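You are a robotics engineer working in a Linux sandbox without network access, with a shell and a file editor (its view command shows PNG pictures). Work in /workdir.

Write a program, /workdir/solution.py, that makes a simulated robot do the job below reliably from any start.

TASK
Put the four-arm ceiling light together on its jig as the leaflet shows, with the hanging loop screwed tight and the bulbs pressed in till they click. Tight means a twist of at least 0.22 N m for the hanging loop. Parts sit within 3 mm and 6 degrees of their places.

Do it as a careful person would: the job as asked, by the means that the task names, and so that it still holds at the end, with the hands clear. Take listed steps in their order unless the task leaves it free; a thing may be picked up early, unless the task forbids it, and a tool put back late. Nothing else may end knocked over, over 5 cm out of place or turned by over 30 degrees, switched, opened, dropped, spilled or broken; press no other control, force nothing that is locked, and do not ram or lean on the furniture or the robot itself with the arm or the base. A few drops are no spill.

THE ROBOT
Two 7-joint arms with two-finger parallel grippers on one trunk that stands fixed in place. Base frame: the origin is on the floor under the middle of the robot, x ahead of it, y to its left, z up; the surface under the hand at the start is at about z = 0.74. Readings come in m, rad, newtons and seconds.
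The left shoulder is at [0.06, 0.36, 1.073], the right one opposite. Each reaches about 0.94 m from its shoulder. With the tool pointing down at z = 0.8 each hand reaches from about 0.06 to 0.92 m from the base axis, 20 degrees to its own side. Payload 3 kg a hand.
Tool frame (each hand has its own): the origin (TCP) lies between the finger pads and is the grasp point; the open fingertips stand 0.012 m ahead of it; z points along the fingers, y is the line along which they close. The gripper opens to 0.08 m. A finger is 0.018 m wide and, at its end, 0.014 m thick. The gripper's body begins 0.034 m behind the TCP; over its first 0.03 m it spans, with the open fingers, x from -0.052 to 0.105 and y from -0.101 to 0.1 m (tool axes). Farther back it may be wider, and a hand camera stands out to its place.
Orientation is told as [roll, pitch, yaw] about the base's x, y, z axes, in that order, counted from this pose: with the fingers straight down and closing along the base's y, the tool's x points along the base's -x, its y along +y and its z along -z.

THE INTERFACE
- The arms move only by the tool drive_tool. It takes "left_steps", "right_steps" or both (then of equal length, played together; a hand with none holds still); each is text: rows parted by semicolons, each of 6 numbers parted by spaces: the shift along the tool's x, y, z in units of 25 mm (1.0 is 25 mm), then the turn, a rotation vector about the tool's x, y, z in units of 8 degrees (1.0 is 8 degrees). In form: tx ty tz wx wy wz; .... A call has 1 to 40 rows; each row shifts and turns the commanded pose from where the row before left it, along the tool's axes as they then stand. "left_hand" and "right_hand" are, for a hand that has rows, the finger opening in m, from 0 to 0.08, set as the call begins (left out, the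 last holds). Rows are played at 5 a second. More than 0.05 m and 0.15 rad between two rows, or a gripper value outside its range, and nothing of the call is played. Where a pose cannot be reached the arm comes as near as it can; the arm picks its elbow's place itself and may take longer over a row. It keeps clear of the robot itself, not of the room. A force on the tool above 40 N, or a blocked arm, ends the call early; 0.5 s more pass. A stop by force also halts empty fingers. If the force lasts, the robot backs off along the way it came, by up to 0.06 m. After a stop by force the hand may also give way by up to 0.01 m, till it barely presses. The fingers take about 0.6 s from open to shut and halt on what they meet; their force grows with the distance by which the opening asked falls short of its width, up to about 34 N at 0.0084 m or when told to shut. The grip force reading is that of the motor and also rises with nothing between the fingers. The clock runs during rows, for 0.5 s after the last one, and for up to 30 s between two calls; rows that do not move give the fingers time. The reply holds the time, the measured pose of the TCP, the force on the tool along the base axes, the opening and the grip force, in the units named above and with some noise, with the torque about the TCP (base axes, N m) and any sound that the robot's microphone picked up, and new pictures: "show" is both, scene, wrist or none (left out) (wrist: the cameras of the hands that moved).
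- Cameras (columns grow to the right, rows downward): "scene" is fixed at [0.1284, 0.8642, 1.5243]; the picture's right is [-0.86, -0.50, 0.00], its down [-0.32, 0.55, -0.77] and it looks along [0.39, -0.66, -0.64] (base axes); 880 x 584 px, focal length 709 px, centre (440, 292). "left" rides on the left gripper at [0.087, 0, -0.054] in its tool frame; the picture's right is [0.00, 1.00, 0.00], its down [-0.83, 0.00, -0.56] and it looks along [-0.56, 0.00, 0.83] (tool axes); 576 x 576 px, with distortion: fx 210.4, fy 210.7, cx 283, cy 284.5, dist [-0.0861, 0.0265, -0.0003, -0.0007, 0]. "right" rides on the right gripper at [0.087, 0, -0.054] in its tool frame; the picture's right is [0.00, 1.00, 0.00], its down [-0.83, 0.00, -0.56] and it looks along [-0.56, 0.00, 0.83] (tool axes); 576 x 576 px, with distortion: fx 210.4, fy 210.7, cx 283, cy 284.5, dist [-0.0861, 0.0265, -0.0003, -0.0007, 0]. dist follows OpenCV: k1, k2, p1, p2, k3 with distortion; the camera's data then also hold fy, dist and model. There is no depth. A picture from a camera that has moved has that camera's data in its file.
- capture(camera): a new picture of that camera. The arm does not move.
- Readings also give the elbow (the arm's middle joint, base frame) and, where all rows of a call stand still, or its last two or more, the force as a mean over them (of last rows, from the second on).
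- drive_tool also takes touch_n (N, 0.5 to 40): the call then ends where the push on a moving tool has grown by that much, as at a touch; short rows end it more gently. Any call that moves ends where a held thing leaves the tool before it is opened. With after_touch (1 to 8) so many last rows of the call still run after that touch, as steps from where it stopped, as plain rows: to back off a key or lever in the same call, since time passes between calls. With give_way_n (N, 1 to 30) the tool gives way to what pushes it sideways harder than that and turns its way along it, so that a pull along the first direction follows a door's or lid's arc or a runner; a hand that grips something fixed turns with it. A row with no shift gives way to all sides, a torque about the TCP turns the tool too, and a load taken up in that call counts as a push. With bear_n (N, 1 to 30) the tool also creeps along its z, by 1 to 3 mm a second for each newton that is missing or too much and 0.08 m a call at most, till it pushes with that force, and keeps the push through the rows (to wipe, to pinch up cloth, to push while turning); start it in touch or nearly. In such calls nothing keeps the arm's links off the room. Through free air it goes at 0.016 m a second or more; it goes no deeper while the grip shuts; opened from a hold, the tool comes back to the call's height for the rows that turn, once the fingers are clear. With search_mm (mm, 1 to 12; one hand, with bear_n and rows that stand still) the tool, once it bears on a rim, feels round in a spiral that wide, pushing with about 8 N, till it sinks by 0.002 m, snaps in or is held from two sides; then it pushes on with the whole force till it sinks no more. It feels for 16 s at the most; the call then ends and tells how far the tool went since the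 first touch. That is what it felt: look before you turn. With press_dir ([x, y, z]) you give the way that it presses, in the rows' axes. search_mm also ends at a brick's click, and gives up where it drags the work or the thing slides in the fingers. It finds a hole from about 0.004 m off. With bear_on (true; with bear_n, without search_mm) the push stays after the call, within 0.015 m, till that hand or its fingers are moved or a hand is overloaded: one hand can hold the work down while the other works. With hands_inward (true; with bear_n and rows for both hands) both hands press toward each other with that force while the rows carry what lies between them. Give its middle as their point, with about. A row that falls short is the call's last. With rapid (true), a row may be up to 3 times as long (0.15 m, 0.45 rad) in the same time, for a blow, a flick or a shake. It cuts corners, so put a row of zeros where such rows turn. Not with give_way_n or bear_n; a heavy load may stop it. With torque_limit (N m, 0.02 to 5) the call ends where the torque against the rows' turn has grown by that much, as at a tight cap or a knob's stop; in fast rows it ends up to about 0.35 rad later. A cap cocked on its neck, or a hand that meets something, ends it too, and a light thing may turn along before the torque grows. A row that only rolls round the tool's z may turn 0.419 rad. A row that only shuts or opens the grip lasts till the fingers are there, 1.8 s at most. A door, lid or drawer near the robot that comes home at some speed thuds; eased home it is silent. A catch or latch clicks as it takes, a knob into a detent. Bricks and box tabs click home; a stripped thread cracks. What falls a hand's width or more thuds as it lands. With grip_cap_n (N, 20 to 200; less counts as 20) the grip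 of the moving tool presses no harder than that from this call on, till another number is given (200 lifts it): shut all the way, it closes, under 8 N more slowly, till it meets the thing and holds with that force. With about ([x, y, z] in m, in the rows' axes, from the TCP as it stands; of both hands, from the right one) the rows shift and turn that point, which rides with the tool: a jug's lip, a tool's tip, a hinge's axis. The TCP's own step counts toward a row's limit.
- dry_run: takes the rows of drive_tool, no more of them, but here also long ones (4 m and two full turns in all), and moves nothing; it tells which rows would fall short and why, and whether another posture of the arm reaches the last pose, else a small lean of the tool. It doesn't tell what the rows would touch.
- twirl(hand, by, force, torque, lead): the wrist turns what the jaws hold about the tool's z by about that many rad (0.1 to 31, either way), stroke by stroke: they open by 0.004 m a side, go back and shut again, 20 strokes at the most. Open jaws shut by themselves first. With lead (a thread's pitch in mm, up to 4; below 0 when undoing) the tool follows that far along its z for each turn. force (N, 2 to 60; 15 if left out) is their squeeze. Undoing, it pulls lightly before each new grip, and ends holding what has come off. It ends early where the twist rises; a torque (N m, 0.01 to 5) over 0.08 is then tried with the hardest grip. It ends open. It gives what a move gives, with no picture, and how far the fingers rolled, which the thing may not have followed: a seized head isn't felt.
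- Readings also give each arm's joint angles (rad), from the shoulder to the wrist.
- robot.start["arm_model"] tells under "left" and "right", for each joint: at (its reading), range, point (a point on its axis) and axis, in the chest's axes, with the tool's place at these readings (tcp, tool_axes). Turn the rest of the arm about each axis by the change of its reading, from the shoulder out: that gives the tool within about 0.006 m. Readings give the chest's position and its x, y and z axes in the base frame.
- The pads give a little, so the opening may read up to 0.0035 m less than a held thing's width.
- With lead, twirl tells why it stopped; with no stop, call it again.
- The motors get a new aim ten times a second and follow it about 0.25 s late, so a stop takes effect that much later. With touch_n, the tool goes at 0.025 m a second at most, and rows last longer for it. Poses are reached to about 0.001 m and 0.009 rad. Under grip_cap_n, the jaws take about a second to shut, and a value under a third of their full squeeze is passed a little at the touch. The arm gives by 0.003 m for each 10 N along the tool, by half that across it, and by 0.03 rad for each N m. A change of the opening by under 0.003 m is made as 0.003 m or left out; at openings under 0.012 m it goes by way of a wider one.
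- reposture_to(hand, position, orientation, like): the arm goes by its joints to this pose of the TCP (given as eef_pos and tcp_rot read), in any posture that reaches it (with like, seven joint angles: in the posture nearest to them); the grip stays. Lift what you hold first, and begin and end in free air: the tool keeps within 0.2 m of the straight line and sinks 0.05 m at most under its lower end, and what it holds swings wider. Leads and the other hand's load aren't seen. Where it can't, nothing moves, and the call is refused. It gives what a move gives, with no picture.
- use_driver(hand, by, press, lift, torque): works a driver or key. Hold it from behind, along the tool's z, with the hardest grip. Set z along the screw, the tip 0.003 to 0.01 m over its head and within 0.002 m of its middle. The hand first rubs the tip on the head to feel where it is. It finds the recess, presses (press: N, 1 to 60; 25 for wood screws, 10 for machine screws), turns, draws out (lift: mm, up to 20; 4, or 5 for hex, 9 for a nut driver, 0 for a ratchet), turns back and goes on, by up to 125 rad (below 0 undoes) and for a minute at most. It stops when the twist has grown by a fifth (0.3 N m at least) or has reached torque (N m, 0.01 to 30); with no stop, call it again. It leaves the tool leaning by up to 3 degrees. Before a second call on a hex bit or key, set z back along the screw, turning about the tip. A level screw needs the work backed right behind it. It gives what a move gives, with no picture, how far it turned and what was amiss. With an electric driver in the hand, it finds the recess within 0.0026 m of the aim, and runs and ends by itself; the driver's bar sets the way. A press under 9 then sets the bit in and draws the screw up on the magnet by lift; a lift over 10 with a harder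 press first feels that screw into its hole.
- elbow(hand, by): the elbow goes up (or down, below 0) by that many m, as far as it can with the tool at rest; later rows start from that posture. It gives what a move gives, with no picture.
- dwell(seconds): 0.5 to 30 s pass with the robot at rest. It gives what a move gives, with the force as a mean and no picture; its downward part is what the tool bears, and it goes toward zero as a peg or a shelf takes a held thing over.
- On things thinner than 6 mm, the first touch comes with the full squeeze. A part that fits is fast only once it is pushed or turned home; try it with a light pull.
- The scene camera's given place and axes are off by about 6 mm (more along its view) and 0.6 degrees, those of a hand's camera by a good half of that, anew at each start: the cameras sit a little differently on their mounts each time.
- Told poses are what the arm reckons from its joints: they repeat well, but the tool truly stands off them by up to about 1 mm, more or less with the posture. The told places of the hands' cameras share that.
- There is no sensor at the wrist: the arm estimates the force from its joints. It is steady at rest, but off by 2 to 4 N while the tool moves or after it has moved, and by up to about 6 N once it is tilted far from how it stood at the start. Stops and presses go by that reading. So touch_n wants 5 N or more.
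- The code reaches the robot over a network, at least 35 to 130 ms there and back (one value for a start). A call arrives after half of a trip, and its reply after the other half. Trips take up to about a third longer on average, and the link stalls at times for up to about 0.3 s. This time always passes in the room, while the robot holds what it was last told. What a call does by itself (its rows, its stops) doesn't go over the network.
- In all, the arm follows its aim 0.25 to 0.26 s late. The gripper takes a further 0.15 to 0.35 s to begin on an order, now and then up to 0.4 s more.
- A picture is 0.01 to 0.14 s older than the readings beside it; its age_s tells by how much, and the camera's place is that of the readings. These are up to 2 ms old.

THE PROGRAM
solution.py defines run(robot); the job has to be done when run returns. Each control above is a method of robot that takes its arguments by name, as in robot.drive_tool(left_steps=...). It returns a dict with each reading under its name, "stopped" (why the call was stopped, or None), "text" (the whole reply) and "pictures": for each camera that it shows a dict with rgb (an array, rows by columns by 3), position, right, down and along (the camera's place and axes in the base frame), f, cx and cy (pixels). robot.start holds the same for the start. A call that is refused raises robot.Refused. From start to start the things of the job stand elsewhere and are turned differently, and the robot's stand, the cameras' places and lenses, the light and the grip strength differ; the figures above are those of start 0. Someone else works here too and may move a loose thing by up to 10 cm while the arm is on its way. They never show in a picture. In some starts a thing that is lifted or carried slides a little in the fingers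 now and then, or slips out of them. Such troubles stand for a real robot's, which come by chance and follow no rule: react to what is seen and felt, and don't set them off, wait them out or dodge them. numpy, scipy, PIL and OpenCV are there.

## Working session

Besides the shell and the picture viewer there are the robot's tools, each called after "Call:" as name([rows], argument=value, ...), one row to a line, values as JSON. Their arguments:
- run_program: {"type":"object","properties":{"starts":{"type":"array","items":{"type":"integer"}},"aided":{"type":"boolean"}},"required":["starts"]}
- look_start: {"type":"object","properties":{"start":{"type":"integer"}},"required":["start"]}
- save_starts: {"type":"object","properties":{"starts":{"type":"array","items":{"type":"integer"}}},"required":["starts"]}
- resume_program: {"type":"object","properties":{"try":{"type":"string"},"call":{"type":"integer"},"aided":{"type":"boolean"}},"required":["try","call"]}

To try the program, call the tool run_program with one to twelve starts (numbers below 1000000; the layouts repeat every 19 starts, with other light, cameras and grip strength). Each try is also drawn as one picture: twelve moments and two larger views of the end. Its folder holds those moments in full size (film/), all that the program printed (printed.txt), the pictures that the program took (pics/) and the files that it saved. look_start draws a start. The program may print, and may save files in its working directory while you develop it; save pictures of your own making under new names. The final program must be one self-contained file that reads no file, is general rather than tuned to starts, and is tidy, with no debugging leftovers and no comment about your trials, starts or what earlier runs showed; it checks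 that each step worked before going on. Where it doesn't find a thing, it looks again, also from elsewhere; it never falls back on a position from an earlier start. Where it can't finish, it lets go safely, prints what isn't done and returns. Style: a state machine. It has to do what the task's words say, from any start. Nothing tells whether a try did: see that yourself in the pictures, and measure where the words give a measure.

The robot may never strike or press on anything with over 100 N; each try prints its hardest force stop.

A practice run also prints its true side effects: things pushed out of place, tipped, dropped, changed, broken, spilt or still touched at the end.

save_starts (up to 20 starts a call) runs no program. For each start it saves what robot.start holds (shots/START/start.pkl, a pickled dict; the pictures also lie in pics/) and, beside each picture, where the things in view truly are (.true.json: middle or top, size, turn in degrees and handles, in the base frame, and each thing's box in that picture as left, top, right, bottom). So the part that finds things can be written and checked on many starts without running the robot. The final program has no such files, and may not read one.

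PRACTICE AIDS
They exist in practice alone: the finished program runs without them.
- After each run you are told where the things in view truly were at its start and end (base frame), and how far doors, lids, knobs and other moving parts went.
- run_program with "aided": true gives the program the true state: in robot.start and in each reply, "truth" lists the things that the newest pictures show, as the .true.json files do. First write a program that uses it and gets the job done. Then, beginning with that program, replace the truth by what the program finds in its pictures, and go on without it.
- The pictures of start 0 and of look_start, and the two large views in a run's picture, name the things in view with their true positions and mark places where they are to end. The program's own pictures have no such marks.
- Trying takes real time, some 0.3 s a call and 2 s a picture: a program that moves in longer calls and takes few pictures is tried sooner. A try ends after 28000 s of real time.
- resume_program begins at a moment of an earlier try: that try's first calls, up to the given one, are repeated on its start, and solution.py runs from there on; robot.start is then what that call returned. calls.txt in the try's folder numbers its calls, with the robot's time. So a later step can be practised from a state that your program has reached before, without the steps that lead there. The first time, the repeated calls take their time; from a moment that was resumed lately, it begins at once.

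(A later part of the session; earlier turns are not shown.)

```bash
cd /workdir; cat src/z_run.py
```

```text
# ------------------------------------------------------- the state machine

class State(enum.Enum):
    SURVEY = "look over the whole bench"
    SEARCH = "look round one spot for what has moved or fallen"
    CHOOSE = "plan the next move"
    APPROACH = "go over a part and measure it"
    GRASP = "take it"
    HAND_OVER = "pass a dish that lay upside down to the other hand"
    CARRY = "bring it over its goal"
    SET_DOWN = "put it on the bench"
    INSERT = "line it up and lower it onto its seat"
    PRESS = "press a bulb till it clicks"
    RELEASE = "let go and see that it sits"
    PUSH_HOME = "press a bulb that has not clicked yet with a fingertip"
    SCREW = "run the loop down its thread"
    TIGHTEN = "tighten it"
    INSPECT = "look the finished light over"
    FINISH = "clear the hands and report"
    DONE = "done"


# Poses of the left hand (x, y, z, yaw, pitch) from which the bench is looked over, and those of a second look.
SURVEYS = [[(0.45, 0.52, 1.04, 0, 0), (0.58, 0.68, 1.06, 0, 0), (0.70, 0.50, 1.03, -80, 0), (0.70, 0.32, 1.03, -160, 0),
            (0.66, 0.10, 1.03, 70, 0), (0.76, 0.32, 1.04, 0, -15), (0.50, 0.20, 0.98, 0, -30), (0.48, 0.14, 1.0, 0, 10)],
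           [(0.42, 0.62, 1.0, -30, 0), (0.62, 0.56, 1.03, -130, 0), (0.74, 0.42, 1.04, -40, 0), (0.72, 0.16, 1.03, -90, 0),
            (0.56, 0.24, 1.0, -170, 0), (0.62, 0.02, 1.03, 0, 0), (0.50, 0.30, 1.0, 80, 0), (0.40, 0.30, 1.0, 0, 0)]]
BENCH_LOW, BENCH_HIGH = np.array([0.21, -0.82]), np.array([1.0, 0.68])
ENTRY = {ARM: 24 * MM, COLUMN: 96 * MM, LOOP: 4.5 * MM, DISH: 46 * MM, TUBE: 42 * MM, BULB: 10.5 * MM}   # over the seat
RING_GRIP = 44.7 * MM   # the height of the tool over the loop's foot while it turns the ring
TIGHT = 0.44        # N m, with room for the error of the reading


def unseen_terrain():
    """What is kept clear of before the bench has been seen."""
    ahead = np.arange(MAP_LOW[0], MAP_HIGH[0] - CELL / 2, CELL)
    heights = np.interp(ahead, [0.58, 0.64, 0.82, 0.88], [0.16, 0.25, 0.25, 0.28])
    return Terrain(np.repeat(heights[:, None], round((MAP_HIGH[1] - MAP_LOW[1]) / CELL), 1), [])


class Job:
    """Each state is a method that returns the next state."""

    def __init__(self, robot):
        self.robot = robot
        self.hands = [Hand(robot, side) for side in SIDES]
        self.bench = None
        self.calibrated = set()
        self.move = None        # the move under way
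        self.hold = None        # the pose of the held part in the tool frame
        self.spot = None        # where to search
        self.searched = []      # the spots that have been searched since the last move
        self.screwer = None
        self.idle_twist = 0.0
        self.counts = collections.Counter()

    def run(self, state=State.SURVEY):
        while state is not State.DONE:
            self.counts[state] += 1
            try:
                state = getattr(self, state.name.lower())()
            except self.robot.Refused as refusal:
                print(f"Not done: the robot refused a call in the step '{state.value}': {refusal}")
                state = State.DONE if state is State.FINISH else State.FINISH

    # ---- moving

    def terrain(self):
        if self.bench is None:
            return unseen_terrain()
        return self.bench.terrain() if self.hold is None else self.bench.terrain(self.move.thing)

    def follow_route(self, hand, end, opening=None):
        near = finger_points(round(max(opening or 0, hand.width), 3))
        laden = self.hold is not None and hand is self.move.hand
        if laden:
            near = np.vstack([near, apply(self.hold, self.move.thing.shape.points[::2])])
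        terrain = self.terrain()
        path = route(hand.chain, hand.aim, end, terrain, near)
        if path is None:
            return False
        if laden:
            arrived = hand.drive(lowered(hand.chain, path, terrain, near), stride=0.022)
        else:
            arrived = hand.drive(path, opening=opening)
        hand.way_back = path[-2::-1] if arrived else []
        return arrived

    def park(self, hand):
        if hand.parked:
            return
        if not self.follow_route(hand, hand.parking):
            hand.drive(hand.way_back or [shifted(hand.aim, Z * 0.05)])
            self.follow_route(hand, hand.parking)
        if hand.parked:
            hand.straighten()

    def travel(self, hand, end, opening=None):
        """Takes a hand to a pose by a safe route, while the other one waits aside."""
        for other in self.hands:
            if other is not hand or hand.twisted and self.hold is None:
                self.park(other)
        return self.follow_route(hand, end, opening)

    def views_from(self, hand, tools):
        return [hand.look() for tool in tools if self.travel(hand, tool, 0.08)]

    def still_holds(self):
        hand = self.move.hand
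        if hand.stopped and "left the tool" in hand.stopped:
            hand.drive([], rest=4)
        return hand.width > 0.8 * MM

    def dropped(self):
        """Sets off the search for a part that has left the fingers."""
        hand, thing = self.move.hand, self.move.thing
        self.spot, self.hold = apply(hand.tool @ self.hold, thing.shape.middle), None
        print(f"The {NAMES[thing.shape]} slipped out of the fingers.")
        self.bench.forget(thing)
        hand.rise(0.04)
        return State.SEARCH

    def abandoned(self):
        """Gives up a way of taking a part, before it is lifted."""
        self.move.hand.failures.append(self.move.tool)
        return State.CHOOSE

    def put_back(self):
        """Gives up a move with the part in the fingers: it returns to where it lay."""
        self.move.hand.failures.append(self.move.tool)
        self.move.goal, self.move.seat = self.move.thing.place, None
        return State.CARRY

    # ---- looking

    def survey(self):
        seen = {hand: [] for hand in self.hands}
        for poses in SURVEYS:
            for hand in sorted(self.hands, key=lambda hand: hand.parked):
                seen[hand] += self.views_from(hand, [hand.mirrored(*spot) for spot in poses])
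                if hand not in self.calibrated and (mount := calibrate(seen[hand])) is not None:
                    hand.mount = mount
                    self.calibrated.add(hand)
            views = sum(seen.values(), [])
            if self.bench is None:
                jigs, _ = find(views, {JIG: 1}, BENCH_LOW, BENCH_HIGH)
                if not jigs:
                    continue
                self.bench = Bench(*jigs)
            self.bench.update(views, BENCH_LOW, BENCH_HIGH)
            self.bench.clutter, self.bench.bare = map_clutter(views, self.bench.things)
            self.spot = self.bench.next_hint(self.searched)
            if len(self.calibrated) == 2 and (self.spot is not None or not self.bench.missing_parts()):
                break
        if self.bench is None:
            return State.FINISH
        return State.CHOOSE if self.spot is None else State.SEARCH

    def search(self):
        views = []
        for count, reach in ((3, 0.17), (6, 0.3)):
            hand, tools = viewpoints(self.hands, self.spot, self.terrain(), count)
            views += self.views_from(hand, [tool for tool in tools if all(np.abs(tool - v.tool).max() > 0.02 for v in views)])
            low, high = np.maximum(self.spot[:2] - reach, BENCH_LOW), np.minimum(self.spot[:2] + reach, BENCH_HIGH)
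            self.bench.update(views, low, high)
            if not self.bench.missing_parts():
                return State.CHOOSE
        self.searched.append(self.spot)
        self.spot = self.bench.next_hint(self.searched)
        if self.spot is not None and len(self.searched) % 3:
            return State.SEARCH
        return State.SURVEY if len(self.searched) < 7 and self.counts[State.SURVEY] < 8 else State.CHOOSE

    def choose(self):
        seats = self.bench.open_seats()
        if not self.bench.loop_seat.fast and (not seats or ORDER.index(seats[0].shape) > ORDER.index(LOOP)):
            return State.SCREW if self.counts[State.SCREW] < 7 else State.FINISH
        if any(self.counts[seat] < 3 for seat in self.bench.unclicked()):
            return State.PUSH_HOME
        if not seats:
            return State.INSPECT if self.counts[State.INSPECT] < 2 else State.FINISH
        if self.counts[State.CHOOSE] > 120:
            return State.FINISH
        self.move = self.bench.clearing_move(self.hands) or self.bench.fitting_move(self.hands)
        if self.move.thing is None:
            self.counts["no move"] += 1
            return State.SURVEY if self.counts["no move"] < 2 else State.FINISH
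        self.searched, self.bench.hints = [], []
        return State.APPROACH

    # ---- taking a part

    def approach(self):
        move = self.move
        hand, thing, planned = move.hand, move.thing, move.thing.place
        if not self.travel(hand, move.grip.backed_off(move.tool, HOVER), move.grip.opening):
            self.park(hand)
            return self.abandoned()
        view = hand.look()
        near = [other for other in self.bench.loose() if other is not thing and apart(other.middle, thing.middle) < 0.1]
        support = self.bench.support(thing, [view], thing.rest.ways(planned, 3 * MM))
        if support is None or support < SHOWN or self.bench.recheck([view], near):
            self.spot = thing.middle
            hand.failures += [move.tool] * (support is None or support < SHOWN)
            return State.SEARCH
        swung = np.linalg.norm(turn_vector((inverse(planned) @ thing.place)[:3, :3]))
        if apart(thing.middle, apply(planned, thing.shape.middle)) > 5 * MM or swung > 12 * DEG:
            return State.CHOOSE
        move.tool = move.grip.follow(move.tool, planned, thing.place)
        return State.GRASP

    def grasp(self):
        move = self.move
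        hand, grip = move.hand, move.grip
        hand.drive([grip.backed_off(move.tool, HOVER - 0.012)], stride=0.012)
        reached = hand.lower(move.tool) < 3 * MM
        if reached:
            hand.grip(0)
        exact = not (grip.aside or grip.skew or isinstance(grip, Pinch))
        if not reached or hand.width < 1.5 * MM or exact and abs(hand.width - grip.width + MM) > 3 * MM:
            hand.grip(grip.opening)
            hand.drive([grip.backed_off(move.tool, HOVER)], stride=0.012)
            return self.abandoned()
        self.hold = inverse(hand.tool) @ move.thing.place
        if exact:
            self.hold[1, 3] -= apply(self.hold, grip.point)[1]
        under_sill = apply(move.thing.place, move.thing.shape.points)[:, 0].max() + 0.015 - SILL
        if under_sill > 0:
            hand.drive([shifted(hand.aim, Z * 6 * MM - X * out) for out in (0, under_sill)], stride=0.012)
        if self.still_holds():
            hand.rise(0.035 if move.thing.place[2, 3] < BENCH + 0.03 else 0.06, rest=1)
        if not self.still_holds():
            return self.dropped()
        return State.HAND_OVER if move.taker else State.CARRY

    def hand_over(self):
        move = self.move
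        giver, taker = move.hand, move.taker
        waiting = {hand: hand.mirrored(0.5, 0.2, 1.1, 90) for hand in self.hands}
        facing = {hand: hand.mirrored(0.5, 0.1, 1.1, 90, 90) @ pose(rotation=turn(Z * 45 * DEG)) for hand in self.hands}
        met = self.travel(giver, waiting[giver]) and self.follow_route(taker, waiting[taker], 0.08)
        met = met and giver.drive([facing[giver], shifted(facing[giver], -Y * 0.1 * giver.outward)], stride=0.022)
        if met:
            self.hold[1, 3] -= apply(self.hold, DISH.middle)[1]
            self.measure_hold(giver.look())
            dish = giver.tool @ self.hold
            rotation = turn(turn_onto(facing[taker][:3, 2], -dish[:3, 2])) @ facing[taker][:3, :3]
            tool = pose(apply(dish, inverse(HANDED_OVER)[:3, 3]), rotation)
            met = taker.drive([facing[taker], tool @ pose(-Z * 0.04)]) and taker.drive([tool], stride=0.004, rest=1, touch_n=7)
        if met:
            taker.grip(0)
            met = abs(taker.width - 56.4 * MM) < 4 * MM
        if met:
            giver.grip(0.08)
            self.move, self.hold = Move(0, move.thing, taker, STANDING_GRIPS[DISH][0], tool, move.goal), HANDED_OVER.copy()
            move.thing.rest, move.thing.place = UPRIGHT[DISH], move.goal
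        else:
            taker.grip(0.08)
        for hand in (giver, taker) if met else (taker, giver):
            if hand.tool[2, 2] > -0.9:
                hand.drive([hand.aim @ pose(-Z * 0.06), waiting[hand]], stride=0.022)
        if not self.still_holds():
            return self.dropped()
        return State.CARRY if met else self.put_back()

    def carry(self):
        move = self.move
        above = ENTRY[move.thing.shape] + 0.018 if move.seat else 0.03
        end = shifted(move.goal @ inverse(self.hold), Z * above)
        arrived = self.travel(move.hand, end)
        if not arrived and self.still_holds():
            arrived = self.travel(move.hand, end)
        if not self.still_holds():
            return self.dropped()
        if arrived:
            return State.INSERT if move.seat else State.SET_DOWN
        if move.goal is not move.thing.place:
            return self.put_back()
        move.goal = move.hand.tool @ self.hold
        move.goal[2, 3] -= apply(move.goal, move.thing.shape.points)[:, 2].min() - BENCH
        return State.SET_DOWN

    def measure_hold(self, view):
        """Measures how the part sits in the fingers.  Tells whether the view shows it there."""
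        shape = self.move.thing.shape
        for off in (1, 4):
            ways = shifts(X * off * MM, Y * 0.4 * MM, Z * off * MM) + turns(np.zeros(3), Y * off * 2.5 * DEG, X * 0.6 * DEG)
            ways += turns(self.hold[:3, 3], self.hold[:3, 2] * off * 1.5 * DEG) if shape in (ARM, LOOP) else []
            hold, support = measure(shape, self.hold, [view], ways, carried=True)
            if support > SHOWN:
                self.hold = hold
                return True
        return False

    def tool_for(self, goal):
        """The pose of the tool that puts the held part upright at a goal."""
        if self.move.thing.shape is ARM:
            return goal @ inverse(self.hold)
        tool = self.move.hand.tool
        part = tool @ self.hold
        return shifted(turned_about(tool, turn_onto(part[:3, 2], Z), part[:3, 3]), goal[:3, 3] - part[:3, 3])

    # ---- putting it down

    def set_down(self):
        move = self.move
        hand, thing = move.hand, move.thing
        tool, view = move.goal @ inverse(self.hold), hand.look()
        if stands(move.goal) and not move.grip.aside and self.measure_hold(view):
            tool = self.tool_for(move.goal)
        hand.drive([pose(np.r_[tool[:2, 3], hand.aim[2, 3]], tool[:3, :3])], stride=0.012)
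        hand.lower(shifted(tool, -Z * 4 * MM), touch=5)
        if not self.still_holds():
            return self.dropped()
        place = hand.tool @ self.hold
        hand.grip(min(hand.width + 16 * MM, 0.08))
        self.hold = None
        hand.drive([move.grip.backed_off(hand.aim, HOVER)], stride=0.012)
        thing.rest, thing.place = resting(thing.shape, place)
        thing.set_aside += 1
        support = self.bench.support(thing, [hand.look()], thing.rest.ways(thing.place, 5 * MM))
        self.spot = thing.middle
        return State.CHOOSE if support is not None and support > SHOWN else State.SEARCH

    def measure_seat(self, seat, views, others):
        """Where the views show a seat to be, by the jig or the part under it; or None."""
        base = seat.under.part if seat.under else self.bench.jig
        nominal = seat.under.place if seat.under else base.place
        ways = shifts(X * MM, Y * MM, Z * 0.3 * MM) + turns(self.bench.jig.middle, Z * 0.4 * DEG)
        others = others + around([thing for thing in self.bench.things if thing not in (base, seat.part, self.move.thing)],
                                 seat.place[:3, 3])
        place, support = measure(base.shape, nominal, views, ways, others)
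        return place @ inverse(nominal) @ seat.place if support > SHOWN else None

    def line_up(self):
        """Brings the held part just over its entry.  Returns the pose of the tool with the part on its seat."""
        move = self.move
        hand, shape, tool = move.hand, move.thing.shape, None
        for above in (7 * MM, 4 * MM, 4 * MM):
            view = hand.look()
            if not self.still_holds() or not self.measure_hold(view):
                return None
            goal = self.measure_seat(move.seat, [view], [(shape, view.tool @ self.hold)])
            move.goal = move.goal if goal is None else pose(goal[:3, 3], (goal if shape is ARM else move.goal)[:3, :3])
            before, tool = tool, self.tool_for(move.goal)
            over = shifted(tool, Z * (ENTRY[shape] + above))
            if apart(over[:3, 3], hand.tool[:3, 3]) > 2 * MM or over[2, 3] > hand.tool[2, 3]:
                hand.drive([pose(np.r_[over[:2, 3], max(over[2, 3], hand.aim[2, 3])], over[:3, :3])], stride=0.006)
            hand.lower(over)
            if before is not None and np.linalg.norm((tool - before)[:3, 3]) < 1.5 * MM:
                break
        return tool

    def insert(self):
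        move = self.move
        hand, shape = move.hand, move.thing.shape
        seated, hand.heard_click = 2.5 * MM, False
        on_rim = max(ENTRY[shape] - 5 * MM, seated)
        for _ in range(3):
            tool = self.line_up()
            if tool is None:
                break
            gap = self.sink(tool)
            if gap > on_rim and self.still_holds():
                gap = self.sink(tool)
            if gap > on_rim and self.still_holds():
                tool = self.feel_for_entry(tool)
            if gap > seated and self.still_holds():
                gap = self.sink(tool, touch=10)
            if not self.still_holds():
                return State.RELEASE
            if gap < max(ENTRY[shape] - 10 * MM, seated):
                return State.PRESS if shape is BULB else State.RELEASE
            hand.rise(ENTRY[shape] + 0.012 - gap)
        return self.put_back() if self.still_holds() else self.dropped()

    def sink(self, tool, touch=7):
        """Lowers the held part till it touches.  Tells how far the tool then stands above a pose."""
        return self.move.hand.lower(shifted(tool, -Z * 4 * MM), touch) - 4 * MM

    def feel_for_entry(self, tool):
        """Feels round for the entry with a part that stands on its rim.  Returns the corrected pose of the tool."""
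        hand = self.move.hand
        hand.drive([], rest=2, bear_n=8, search_mm=4, press_dir=(-Z @ hand.tool[:3, :3]).tolist())
        hand.aim = hand.tool
        if self.move.thing.shape is ARM and hand.tool[2, 3] < tool[2, 3] + 0.01:
            hand.drive([shifted(tool, Z * 3 * MM)], stride=0.004)   # its pocket leaves the outer end free to swing
            return tool
        return pose(np.r_[hand.tool[:2, 3], tool[2, 3]], tool[:3, :3])

    def push_for_click(self, hand, seat):
        """Pushes down in short steps till a click is heard or the force is all that a bulb can need."""
        for _ in range(10):
            if hand.heard_click or hand.force[2] > 31:
                break
            if not hand.drive([shifted(hand.aim, -Z * 2 * MM)], stride=0.002, rest=2):
                break
        hand.drive([hand.tool], stride=0.004)
        seat.fast = hand.heard_click

    def press(self):
        self.push_for_click(self.move.hand, self.move.seat)
        return State.RELEASE

    def release(self):
        move = self.move
        hand, thing, seat = move.hand, move.thing, move.seat
        place, self.hold = hand.tool @ self.hold, None
        hand.grip(move.grip.opening)
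        hand.rise(0.045)
        view = hand.look()
        goal = self.measure_seat(seat, [view], [(thing.shape, seat.place)])
        if self.bench.sits(thing, seat, seat.turned_like(move.goal if goal is None else goal, place), [view]):
            return State.CHOOSE
        print(f"The {NAMES[thing.shape]} is not seen on its seat.")
        self.spot = thing.middle
        self.bench.forget(thing)
        return State.SEARCH

    def push_home(self):
        seat = min(self.bench.unclicked(), key=lambda seat: self.counts[seat])
        self.counts[seat] += 1
        hand, tool = plan_pushing(self.hands, apply(seat.part.place, Z * BULB_TIP), self.bench.terrain(seat.part))
        if not self.travel(hand, shifted(tool, Z * 0.03), 0):
            return State.CHOOSE
        hand.heard_click = False
        if abs(hand.lower(shifted(tool, -Z * 5 * MM)) - 5 * MM) < 4 * MM:
            self.push_for_click(hand, seat)
        hand.rise(0.05)
        return State.CHOOSE

    # ---- the hanging loop

    def screw(self):
        loop = self.bench.loop_seat.part
        ring = np.r_[self.bench.jig.place[:2, 3], loop.place[2, 3] + RING_GRIP]
        lowest = BENCH + HUB_TOP + COLUMN_TOP + RING_GRIP
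        hand, last = plan_screwing(self.hands, ring, self.bench.terrain(loop))
        self.screwer = hand

        def over_ring():
            ahead = (heading(loop.place[:3, 0]) - last) % math.pi
            return ahead, pose(np.r_[loop.place[:2, 3], ring[2]], tool_rotation(last + ahead))

        if not self.travel(hand, shifted(over_ring()[1], Z * 0.05), 0.046):
            return State.CHOOSE
        ways = shifts(X * MM, Y * MM, Z * MM) + turns(loop.place[:3, 3], Z * 8 * DEG)
        self.bench.support(loop, [hand.look()], ways)
        ahead, tool = over_ring()
        hand.spin(wrap(yaw_of(hand.aim) - last - math.pi / 2) + math.pi / 2 - ahead, 0.3)
        hand.drive([shifted(tool, Z * 0.03)], stride=0.012)
        hand.lower(tool)
        for _ in range(22):
            self.idle_twist = hand.torque[2]
            hand.grip(0)
            if not 2.5 * MM < hand.width < 8 * MM:
                break
            if not self.stroke(hand, ahead):
                return State.TIGHTEN
            hand.grip(0.046)
            hand.spin(-math.pi, 0.4, rest=1)
            hand.settle()
            tool = shifted(tool, -Z * min(PITCH * ahead / (2 * math.pi), tool[2, 3] - lowest))
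            ahead = math.pi
            hand.drive([pose(tool[:3, 3], tool_rotation(last + ahead))], stride=0.004)
        hand.grip(0.046)
        hand.rise(0.05)
        return State.CHOOSE

    def stroke(self, hand, angle):
        """Turns the loop on by an angle.  Tells whether it still runs freely."""
        for _ in range(3):
            before = yaw_of(hand.tool)
            if hand.spin(angle, 0.2, torque_limit=0.28):
                return True
            angle -= abs(wrap(yaw_of(hand.tool) - before))
        return False

    def tighten(self):
        hand, seat = self.screwer, self.bench.loop_seat
        loop, home = seat.part, seat.place[2, 3] - THREAD
        for _ in range(14):
            hand.spin(0.05, 0.02, rest=3)
            twist = hand.torque[2]
            if twist - self.idle_twist > TIGHT or hand.width > 9 * MM or hand.stopped:
                break
        loop.place = pose(np.r_[loop.place[:2, 3], home], turn(Z * yaw_of(hand.tool)))
        hand.drive([], rest=4, opening=0.046)
        twist -= hand.torque[2]
        hand.rise(0.045)
        ways = shifts(X * 0.5 * MM, Y * 0.5 * MM, Z * 3 * MM) + turns(loop.place[:3, 3], Z * 8 * DEG)
        self.bench.support(loop, [hand.look()], ways)
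        if twist > 0.32 and loop.place[2, 3] - home < 2.5 * MM:
            seat.offset, seat.fast = shifted(seat.offset, -Z * THREAD), True
        return State.CHOOSE

    # ---- the end

    def inspect(self):
        jig = self.bench.jig
        hand, tools = viewpoints(self.hands, jig.middle, self.terrain(), 5)
        views = self.views_from(hand, tools)
        self.bench.support(jig, views, jig.rest.ways(jig.place, MM))
        for seat in self.bench.seats:
            if not self.bench.sits(seat.part, seat, seat.turned_like(seat.place, seat.part.place), views):
                print(f"A {NAMES[seat.shape]} is not seen in its place.")
                self.spot = seat.part.middle
                self.bench.forget(seat.part)
        return State.SEARCH if self.bench.open_seats() else State.FINISH

    def finish(self):
        if self.hold is not None:
            hand = self.move.hand
            hand.lower(pose(np.r_[hand.aim[:2, 3], BENCH + 0.012], hand.aim[:3, :3]), touch=5)
            hand.grip(self.move.grip.opening)
            self.hold = None
            hand.rise(HOVER)
        for hand in self.hands:
            self.park(hand)
        for hand in self.hands:
            self.follow_route(hand, hand.mirrored(0.45, 0.25, 1.15))
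        if self.bench is None:
            print("Not done: the jig was not found, so nothing was put together.")
            return State.DONE
        undone = [f"{count} x {NAMES[shape]} not fitted"
                  for shape, count in collections.Counter(seat.shape for seat in self.bench.open_seats()).items()]
        undone += ["the hanging loop is not tight"] * (not self.bench.loop_seat.fast)
        undone += ["a bulb was not heard to click"] * len(self.bench.unclicked())
        print("Not done: " + "; ".join(undone) + "." if undone else "The light is put together.")
        return State.DONE


def run(robot):
    cv2.setNumThreads(1)
    Job(robot).run()
```

```bash
cd /workdir; cat src/g_hand.py src/h_space.py
```

```text
# ------------------------------------------------------------------- hands

class Chain:
    """The kinematics of one arm, for many postures at once."""

    def __init__(self, model, chest):
        self.rest, self.limits = np.array(model["at"]), np.array(model["range"])
        self.points, self.axes = np.array(model["point"]) + chest, unit(np.array(model["axis"]))
        self.mirror = -np.sign(self.axes[0, 2])
        self.tool = pose(model["tcp"] + chest, Rotation.from_matrix(np.transpose(model["tool_axes"])).as_matrix())

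    def forward(self, angles):
        """Tool poses, and the points and axes of the joints."""
        frames = np.tile(np.eye(4), (len(angles), 1, 1))
        points, axes = [], []
        for point, axis, by in zip(self.points, self.axes, (angles - self.rest).T):
            points.append(frames[:, :3, :3] @ point + frames[:, :3, 3])
            axes.append(frames[:, :3, :3] @ axis)
            joint = np.tile(np.eye(4), (len(angles), 1, 1))
            joint[:, :3, :3] = Rotation.from_rotvec(by[:, None] * axis).as_matrix()
            joint[:, :3, 3] = point - joint[:, :3, :3] @ point
            frames = frames @ joint
        return frames @ self.tool, np.stack(points, 1), np.stack(axes, 1)

    def solve(self, tools):
        """Postures with the elbow up for tool poses, and how far each stays from the joints' limits."""
        tools = np.reshape(tools, (-1, 4, 4))
        wrists = tools[:, :3, 3] - 0.2 * tools[:, :3, 2] - self.points[0]
        angles = np.tile([0.0, 0.4, 0.0, 2.0, 0.0, 0.9, 0.0], (len(tools), 1))
        angles[:, 0] = -self.mirror * np.arctan2(wrists[:, 1], wrists[:, 0])
        angles[:, 6] = angles[:, 0] + self.mirror * np.arctan2(-tools[:, 0, 1], tools[:, 1, 1])
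        for _ in range(22):
            reached, points, axes = self.forward(angles)
            turning = Rotation.from_matrix(tools[:, :3, :3] @ reached[:, :3, :3].transpose(0, 2, 1)).as_rotvec()
            error = np.c_[tools[:, :3, 3] - reached[:, :3, 3], 0.3 * turning]
            slopes = np.concatenate([np.cross(axes, reached[:, None, :3, 3] - points), 0.3 * axes], 2)
            slopes[:, 2] = 0
            step = np.linalg.solve(slopes @ slopes.transpose(0, 2, 1) + 2e-4 * np.eye(7), slopes @ error[..., None])
            angles += np.clip(step[..., 0], -0.4, 0.4)
            angles[:, :6] = np.clip(angles[:, :6], *self.limits[:6].T)
        middle = self.limits[6].mean()
        angles[:, 6] = middle + wrap(angles[:, 6] - middle)
        leeway = np.minimum(angles - self.limits[:, 0], self.limits[:, 1] - angles)
        leeway[:, [3, 5]] = np.minimum(leeway[:, [3, 5]], angles[:, [3, 5]] - [0.5, 0.1])    # straight elbow, wrist
        return angles, np.where(np.linalg.norm(error, axis=1) < MM, leeway.min(1), -1.0)


def between(start, end, share):
    swing = turn_vector(end[:3, :3] @ start[:3, :3].T)
    return pose(start[:3, 3] + share * (end[:3, 3] - start[:3, 3]), turn(share * swing) @ start[:3, :3])


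def stepped(path, stride, swing):
    """The poses along a path, no farther apart than stride and swing."""
    poses = [path[0]]
    for start, end in zip(path, path[1:]):
        change = inverse(start) @ end
        count = max(np.linalg.norm(change[:3, 3]) / stride, np.linalg.norm(turn_vector(change[:3, :3])) / swing)
        count = max(1, math.ceil(count - 1e-6))
        poses += [between(start, end, (k + 1) / count) for k in range(count)]
    return poses


def nearest_on(poses, tool):
    """The pose of a path that lies nearest to the tool."""
    fine = stepped(poses, 0.2 * MM, 1.0)
    return min(fine, key=lambda each: np.linalg.norm((each - tool)[:3, 3]))


def rows_of(poses):
    changes = [inverse(start) @ end for start, end in zip(poses, poses[1:])]
    rows = [np.r_[c[:3, 3] / (25 * MM), turn_vector(c[:3, :3]) / (8 * DEG)] for c in changes]
    return "; ".join(" ".join(f"{value:.5f}" for value in row) for row in rows)


class Hand:
    """One arm with its gripper and camera."""

    def __init__(self, robot, side):
        self.robot, self.side = robot, side
        self.chain = Chain(robot.start["arm_model"][side], np.array(robot.start["chest position"]))
        self.mount = np.eye(4)
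        self.heard_click = False
        self.failures = []      # poses at which it tried in vain to take something
        self.way_back = []      # its last route, from the end to the start
        self.outward = 1 if side == "left" else -1
        self.parking = self.mirrored(0.30, 0.60, 1.15)
        self.read(robot.start)
        self.aim = self.tool

    def mirrored(self, x, y, z, yaw=0, pitch=0):
        """A pose that is told for the left hand (in degrees), for this hand."""
        return pose([x, y * self.outward, z], tool_rotation(yaw * DEG * self.outward, pitch * DEG))

    @property
    def parked(self):
        return apart(self.tool[:3, 3], self.parking[:3, 3]) < 0.03

    @property
    def twisted(self):
        """Whether the shoulder has swung over, which soon brings its joints to their ends."""
        return abs(self.angles[2]) > 1.7

    def read(self, reply):
        def reading(name):
            return np.array(reply[f"{self.side}_{name}"], float)

        roll, pitch, yaw = reading("tcp_rot")
        self.tool = pose(reading("eef_pos"), tool_rotation(yaw, pitch, roll))
        self.angles, self.width = reading("joint angles"), float(reading("width"))
        self.force = reading("mean force" if f"{self.side}_mean force" in reply else "wrist_force")
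        self.torque = reading("torque")
        self.reply = reply
        self.heard_click = self.heard_click or "heard: snap" in reply["text"]
        self.stopped = reply["stopped"] or ("out of reach" if "hand out of reach" in reply["text"] else "")
        return reply

    def drive(self, path, stride=0.04, swing=0.13, opening=None, rest=0, **options):
        """Moves through the poses, then rests for some rows.  Tells whether it got to the end."""
        poses = stepped([self.aim, *path], stride, swing)
        poses += poses[-1:] * rest
        if opening is not None:
            options[f"{self.side}_hand"] = float(np.clip(opening, 0, 0.08))
        for first in range(0, len(poses) - 1, 40):
            self.read(self.robot.drive_tool(**{f"{self.side}_steps": rows_of(poses[first:first + 41])}, **options))
            if self.stopped:
                self.aim = nearest_on(poses, self.tool) if "on the row's line" in self.stopped else self.tool
                return False
        self.aim = poses[-1]
        return True

    def rise(self, by, **options):
        return self.drive([shifted(self.aim, Z * by)], stride=0.012, **options)

    def lower(self, tool, touch=7):
        """Goes slowly to a pose, or till it touches something.  Tells how far above the pose it is."""
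        near = between(tool, self.aim, min(8 * MM / max(np.linalg.norm((tool - self.aim)[:3, 3]), MM), 1))
        self.drive(stepped([near, tool], 1.6 * MM, 0.13), stride=0.004, rest=1, touch_n=touch)
        return self.tool[2, 3] - tool[2, 3]

    def grip(self, opening):
        self.drive([], rest=1, opening=opening)

    def spin(self, angle, swing, **options):
        """Turns about the tool's own axis."""
        return self.drive([self.aim @ pose(rotation=turn(Z * angle * k / 3)) for k in (1, 2, 3)], swing=swing, **options)

    def straighten(self):
        """Takes up the usual posture, if the arm has left it.  The hand must be in free air."""
        (angles,), (leeway,) = self.chain.solve([self.tool])
        if leeway > 0 and np.abs(angles - self.angles).max() > 0.6:
            try:
                self.read(self.robot.reposture_to(hand=self.side, position=self.tool[:3, 3].tolist(), like=angles.tolist(),
                                                  orientation=list(self.reply[f"{self.side}_tcp_rot"])))
            except self.robot.Refused:
                return
            self.aim = self.tool

    def settle(self):
        """Corrects the reckoned aim by where the tool has come to rest in free air."""
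        self.aim = pose(self.tool[:3, 3], between(self.aim, self.tool, 0.4)[:3, :3])

    def look(self):
        self.drive([], rest=2, show="wrist")
        self.settle()
        return View(self.reply["pictures"][self.side], self.tool, self.width, self.mount)


# -------------------------------------------------------------- free space

CELL = 2 * MM
MAP_LOW, MAP_HIGH = np.array([0.28, -0.92]), np.array([1.12, 0.92])
MARGINS = np.array([0, 2, 4, 6, 10, 16, 24]) * MM
CARD_SLOPE = 2.4    # a leaflet leans back: its rise for each unit behind its foot
SILL = 0.985        # from this far ahead on, the window sill may overhang the bench


def disc(radius):
    return cv2.getStructuringElement(cv2.MORPH_ELLIPSE, (2 * radius + 1,) * 2)


def cells_of(points):
    """Indices into the flattened maps of the bench."""
    rows, columns = np.rint((MAP_HIGH - MAP_LOW) / CELL).astype(int)
    i = np.clip((points[..., 0] - MAP_LOW[0]) / CELL + 0.5, 0, rows - 1).astype(np.int32)
    return i * columns + np.clip((points[..., 1] - MAP_LOW[1]) / CELL + 0.5, 0, columns - 1).astype(np.int32)


def map_clutter(views, known):
    """Two maps of the bench: the heights of the things of unknown shape, and where the bench is bare."""
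    def layers(things, heights):
        depths = [view.free_depth(things) for view in views]
        return agreement(views, depths, MAP_LOW, MAP_HIGH - CELL, heights, 2 * CELL)

    def opened(mask):
        return cv2.morphologyEx(np.uint8(mask), cv2.MORPH_OPEN, np.ones((3, 3))) > 0

    _, in_view = next(layers([], [0.0]))
    ground, _ = next(layers(known, [4 * MM]))
    standing = opened((ground[..., 3] > 65) | (in_view < 0.1))
    bare = ~standing & (cv2.blur(ground[..., BLACK], (5, 5)) < 100)
    across = MAP_LOW[1] + np.arange(bare.shape[1]) * 2 * CELL
    bare &= (across < max(thing.middle[1] for thing in known)) & (across > min(thing.middle[1] for thing in known))
    top = np.zeros(standing.shape, np.float32)
    heights = np.array([4, 14, 24, 34, 46, 60, 80, 100, 120, 140, 165, 190, 220, 250, 280, 300]) * MM
    for (mean, weights), above in zip(layers(known, heights[:-1]), heights[1:]):
        foreign = np.where(weights < 0.1, 255, mean[..., 3])
        standing = opened(standing & (foreign > 100))
        top[standing & (foreign > 170)] = above
    top = cv2.morphologyEx(top, cv2.MORPH_OPEN, np.ones((3, 3)))
    _, _, boxes, _ = cv2.connectedComponentsWithStats(np.uint8(opened(ground[..., 3] > 120))[:180])
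    for column, row, wide, deep, _ in boxes[1:]:
        if wide * 2 * CELL > 0.25 and deep * 2 * CELL > 0.04 and row > 25:
            area = slice(row - 2, None), slice(column, column + wide)
            card = ground[area][..., 3] > 120
            foot = ndimage.grey_opening(np.pad(opened(card).argmax(0), 20, constant_values=len(card)), 21)[20:-20]
            behind = (np.arange(len(card))[:, None] - foot + 0.5) * 2 * CELL
            top[area] = np.clip(behind * CARD_SLOPE, 0, heights[-1])
    top[0] = 0
    top = cv2.dilate(top, np.ones((3, 3)))
    ahead = MAP_LOW[0] + np.arange(len(top)) * 2 * CELL
    top = np.maximum(top, np.float32(np.interp(ahead, [SILL + 0.06, SILL + 0.08], [0.075, 0.3]) * (ahead > SILL))[:, None])
    return [np.kron(coarse, np.ones((2, 2), coarse.dtype)) for coarse in (top, bare)]


def box_points(low, high, step):
    return Block(WOOD, low, high).surface(step * MM).astype(np.float32)


def ball_points(radius, count):
    height = np.linspace(-1, 1, count)
    angle = np.arange(count) * math.pi * (3 - math.sqrt(5))
    ring = np.sqrt(1 - height ** 2)
    return radius * np.c_[ring * np.cos(angle), ring * np.sin(angle), height]


@functools.lru_cache
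def finger_points(opening):
    """Points on the surface of both fingers, in the tool frame."""
    sections = finger_sections(opening)
    weights = [[(1 - a) * (1 - b), (1 - a) * b, a * b, a * (1 - b)]
               for a in np.linspace(0, 1, 6) for b in np.linspace(0, 1, 5)]
    rim = np.array([w for w in weights if min(w) == 0])
    shares = np.linspace(0, 1, 5)[1:, None, None, None, None]
    slices = (sections[:, :-1] * (1 - shares) + sections[:, 1:] * shares).reshape(-1, 4, 3)
    return np.vstack([*(weights @ sections[:, 0]), *(rim @ slices)]).astype(np.float32)


HAND_POINTS = np.vstack([
    box_points((-21, -102, -70), (21, 102, -34), 6),        # the gripper's body
    box_points((-24, -101, -160), (24, 101, -70), 10),
    box_points((-26, -50, -65), (26, 50, -36), 8),
    box_points((-32, -40, -105), (32, 40, -65), 10),
    box_points((-54, -18, -84), (-26, 18, -44), 7),         # its plug
    box_points((32, -8, -98), (76, 8, -70), 7),             # the camera's bracket
    box_points((76, -15, -85), (114, 15, -48), 7),          # the camera
    *[circle(48 * MM, -depth * MM, 12 * MM)[0].astype(np.float32) for depth in range(104, 200, 12)]])
LINK_POINTS = ball_points(48 * MM, 40).astype(np.float32)
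LEEWAY = 0.06       # rad that the joints stay from their limits
OTHER_ARM = np.array([(0.06, 0.36, 1.073), (0.30, 0.60, 1.25)])     # its shoulder and its parked hand


class Terrain:
    """A map of heights.  What is clear of it can also be lifted straight up."""

    def __init__(self, clutter, things):
        top = np.where(clutter > 0, BENCH + clutter, 0).astype(np.float32)
        for thing in things:
            points = apply(thing.place, thing.shape.points)
            np.maximum.at(top.reshape(-1), cells_of(points), points[:, 2])
        top = cv2.morphologyEx(top, cv2.MORPH_CLOSE, np.ones((3, 3)))
        self.top = top
        self.grown = [cv2.dilate(top, disc(round(margin / CELL))).ravel() + np.float32(margin) for margin in MARGINS]

    def room(self, points):
        """The margin that each set of points keeps from everything on the bench; below 0 if none."""
        cells, heights = cells_of(points), points[..., 2]
        room, going = np.full(len(points), -1.0), np.arange(len(points))
        for margin, top in zip(MARGINS, self.grown):
            going = going[(heights[going] > top[cells[going]]).all(1)]
            room[going] = margin
        return room


def carried(tools, points):
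    """Points of the tool frame at many poses of the tool."""
    tools = tools.astype(np.float32)
    return points.astype(np.float32) @ tools[:, :3, :3].transpose(0, 2, 1) + tools[:, None, :3, 3]


def tightness(room):
    return np.where(room < 0, np.inf, (6 * MM / (room + 2 * MM)) ** 2)


def crowding(tools, terrain, near=None, seats=None, lean=66 * DEG):
    """How little room the hand has at each pose.

    near: the fingers and their load, in the tool frame.
    seats: for each pose, the spot on the light round which the parts are made to pass the hand.
    lean: how far the hand may lean from the vertical."""
    cost = np.where(tools[:, 2, 2] <= -math.cos(lean), 0.0, np.inf)
    for which in np.array_split(np.arange(len(tools)), len(tools) // 200 + 1):
        if near is not None:
            cost[which] += tightness(terrain.room(carried(tools[which], near)))
        which = which[cost[which] < np.inf]
        body = carried(tools[which], HAND_POINTS)
        if seats is not None:
            body[np.linalg.norm(body[..., :2] - seats[which, None, :2].astype(np.float32), axis=-1) < 36 * MM, 2] = 9
        cost[which] += np.where(body[..., 2].min(1) > BENCH + 4 * MM, 2 * tightness(terrain.room(body)), np.inf)
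    return cost


def links_clear(chain, postures, terrain):
    """Whether the links of an arm keep off the bench, the things on it and the other arm, in each posture."""
    tools, joints, _ = chain.forward(postures)
    flange, wrist, elbow = tools[:, :3, 3] - 0.2 * tools[:, :3, 2], joints[:, 5], joints[:, 3]
    middles = np.stack([flange, *[wrist + (elbow - wrist) * k / 5 for k in range(4)]], 1)
    links = (middles[:, :, None].astype(np.float32) + LINK_POINTS).reshape(len(postures), -1, 3)
    clear = (terrain.room(links) == MARGINS[-1]) & (links[..., 2].min(1) > BENCH + 0.03)
    for point in OTHER_ARM * [1, -np.sign(chain.points[0, 1]), 1]:
        clear &= np.linalg.norm(middles - point, axis=-1).min(1) > 0.29
    return clear


def strain(chain, tools, terrain, costs):
    """Adds to the costs of poses how near the joints come to their limits, and rules out those where a link is in the way."""
    going, total = np.flatnonzero(costs < np.inf), np.full(len(tools), np.inf)
    if len(going):
        angles, leeway = chain.solve(tools[going])
        clear = (leeway > LEEWAY) & links_clear(chain, angles, terrain)
        total[going[clear]] = costs[going[clear]] + (0.15 / leeway[clear]) ** 2
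    return total


def route(chain, start, end, terrain, near):
    """Poses that lead up from start, across as low as is safe, and down to end; or None."""
    floor = max(min(start[2, 3], end[2, 3]), BENCH + 0.07)
    heights = np.arange(floor, max(floor + 0.01, BENCH + 0.43), 0.035)
    ends = [pose(np.r_[tool[:2, 3], max(height, tool[2, 3])], tool[:3, :3]) for tool in (start, end) for height in heights]
    angles, leeway = (each.reshape(2, len(heights), -1) for each in chain.solve(ends))
    if leeway[1, 0, 0] < 0:
        return None
    least = np.minimum(leeway[:, 0, 0] - 0.01, LEEWAY)
    best, best_cost = None, np.inf
    for k, height in enumerate(heights):
        tops = [np.flatnonzero(np.cumprod(leeway[side, :k + 1, 0] > least[side]))[-1] for side in (0, 1)]
        first, last = angles[0, tops[0]], angles[1, tops[1]]
        middle = chain.forward((first + last)[None] / 2)[0][0]
        middle[2, 3] = max(middle[2, 3], height)
        for pull in (0, 0.15):
            via, via_leeway = chain.solve([shifted(middle, -pull * level(heading(middle[:3, 3] - chain.points[0])))])
            if via_leeway[0] < max(least.min(), 0):
                continue
            postures = np.vstack([np.linspace(a, b, math.ceil(np.abs(b - a) @ JOINT_STEPS) + 2)
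                                  for a, b in ((first, via[0]), (via[0], last))])
            path = chain.forward(postures)[0]
            nearest_limit = max(min(leeway[0, tops[0], 0], via_leeway[0], leeway[1, tops[1], 0]), LEEWAY)
            cost = crowding(path, terrain, near, lean=math.pi).max() + (0.15 / nearest_limit) ** 2
            cost += 1.5 * (height - floor) + 2 * pull
            over_bench = carried(path, near)[..., 2].min() > BENCH + 0.015
            if cost < best_cost and over_bench and links_clear(chain, postures, terrain).all():
                best, best_cost = [ends[tops[0]], *path[1:-1], ends[len(heights) + tops[1]], end], cost
        if best_cost < 1.5 * (height - floor) + 0.45:
            break
    return best


def lowered(chain, path, terrain, near):
    """The same route as low over the bench as is safe, so that a load cannot fall far."""
    drops = np.arange(0, 0.3, 0.012)
    tools = np.array([shifted(tool, -Z * drop) for tool in path[:-1] for drop in drops])
    costs = crowding(tools, terrain, near, lean=math.pi)
    costs[(costs > 0.23) | (carried(tools, near)[..., 2].min(1) < BENCH + 0.025)] = np.inf
    costs = strain(chain, tools, terrain, costs).reshape(-1, len(drops))
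    safe = (costs < np.inf) & (costs < costs[:, :1] + 0.3)
    points = tools[::len(drops), :3, 3]
    heights = ndimage.maximum_filter1d(points[:, 2] - drops[np.cumprod(safe[:, 1:], 1).sum(1)], 3)
    heights = (heights - 0.025 * np.abs(np.subtract.outer(*[np.arange(len(points))] * 2))).max(1)
    return [shifted(tool, Z * min(height - tool[2, 3], 0)) for tool, height in zip(path, heights)] + path[-1:]


JOINT_STEPS = np.array([22, 18, 0, 14, 7, 7, 7])    # poses on a route for each rad of a joint
```

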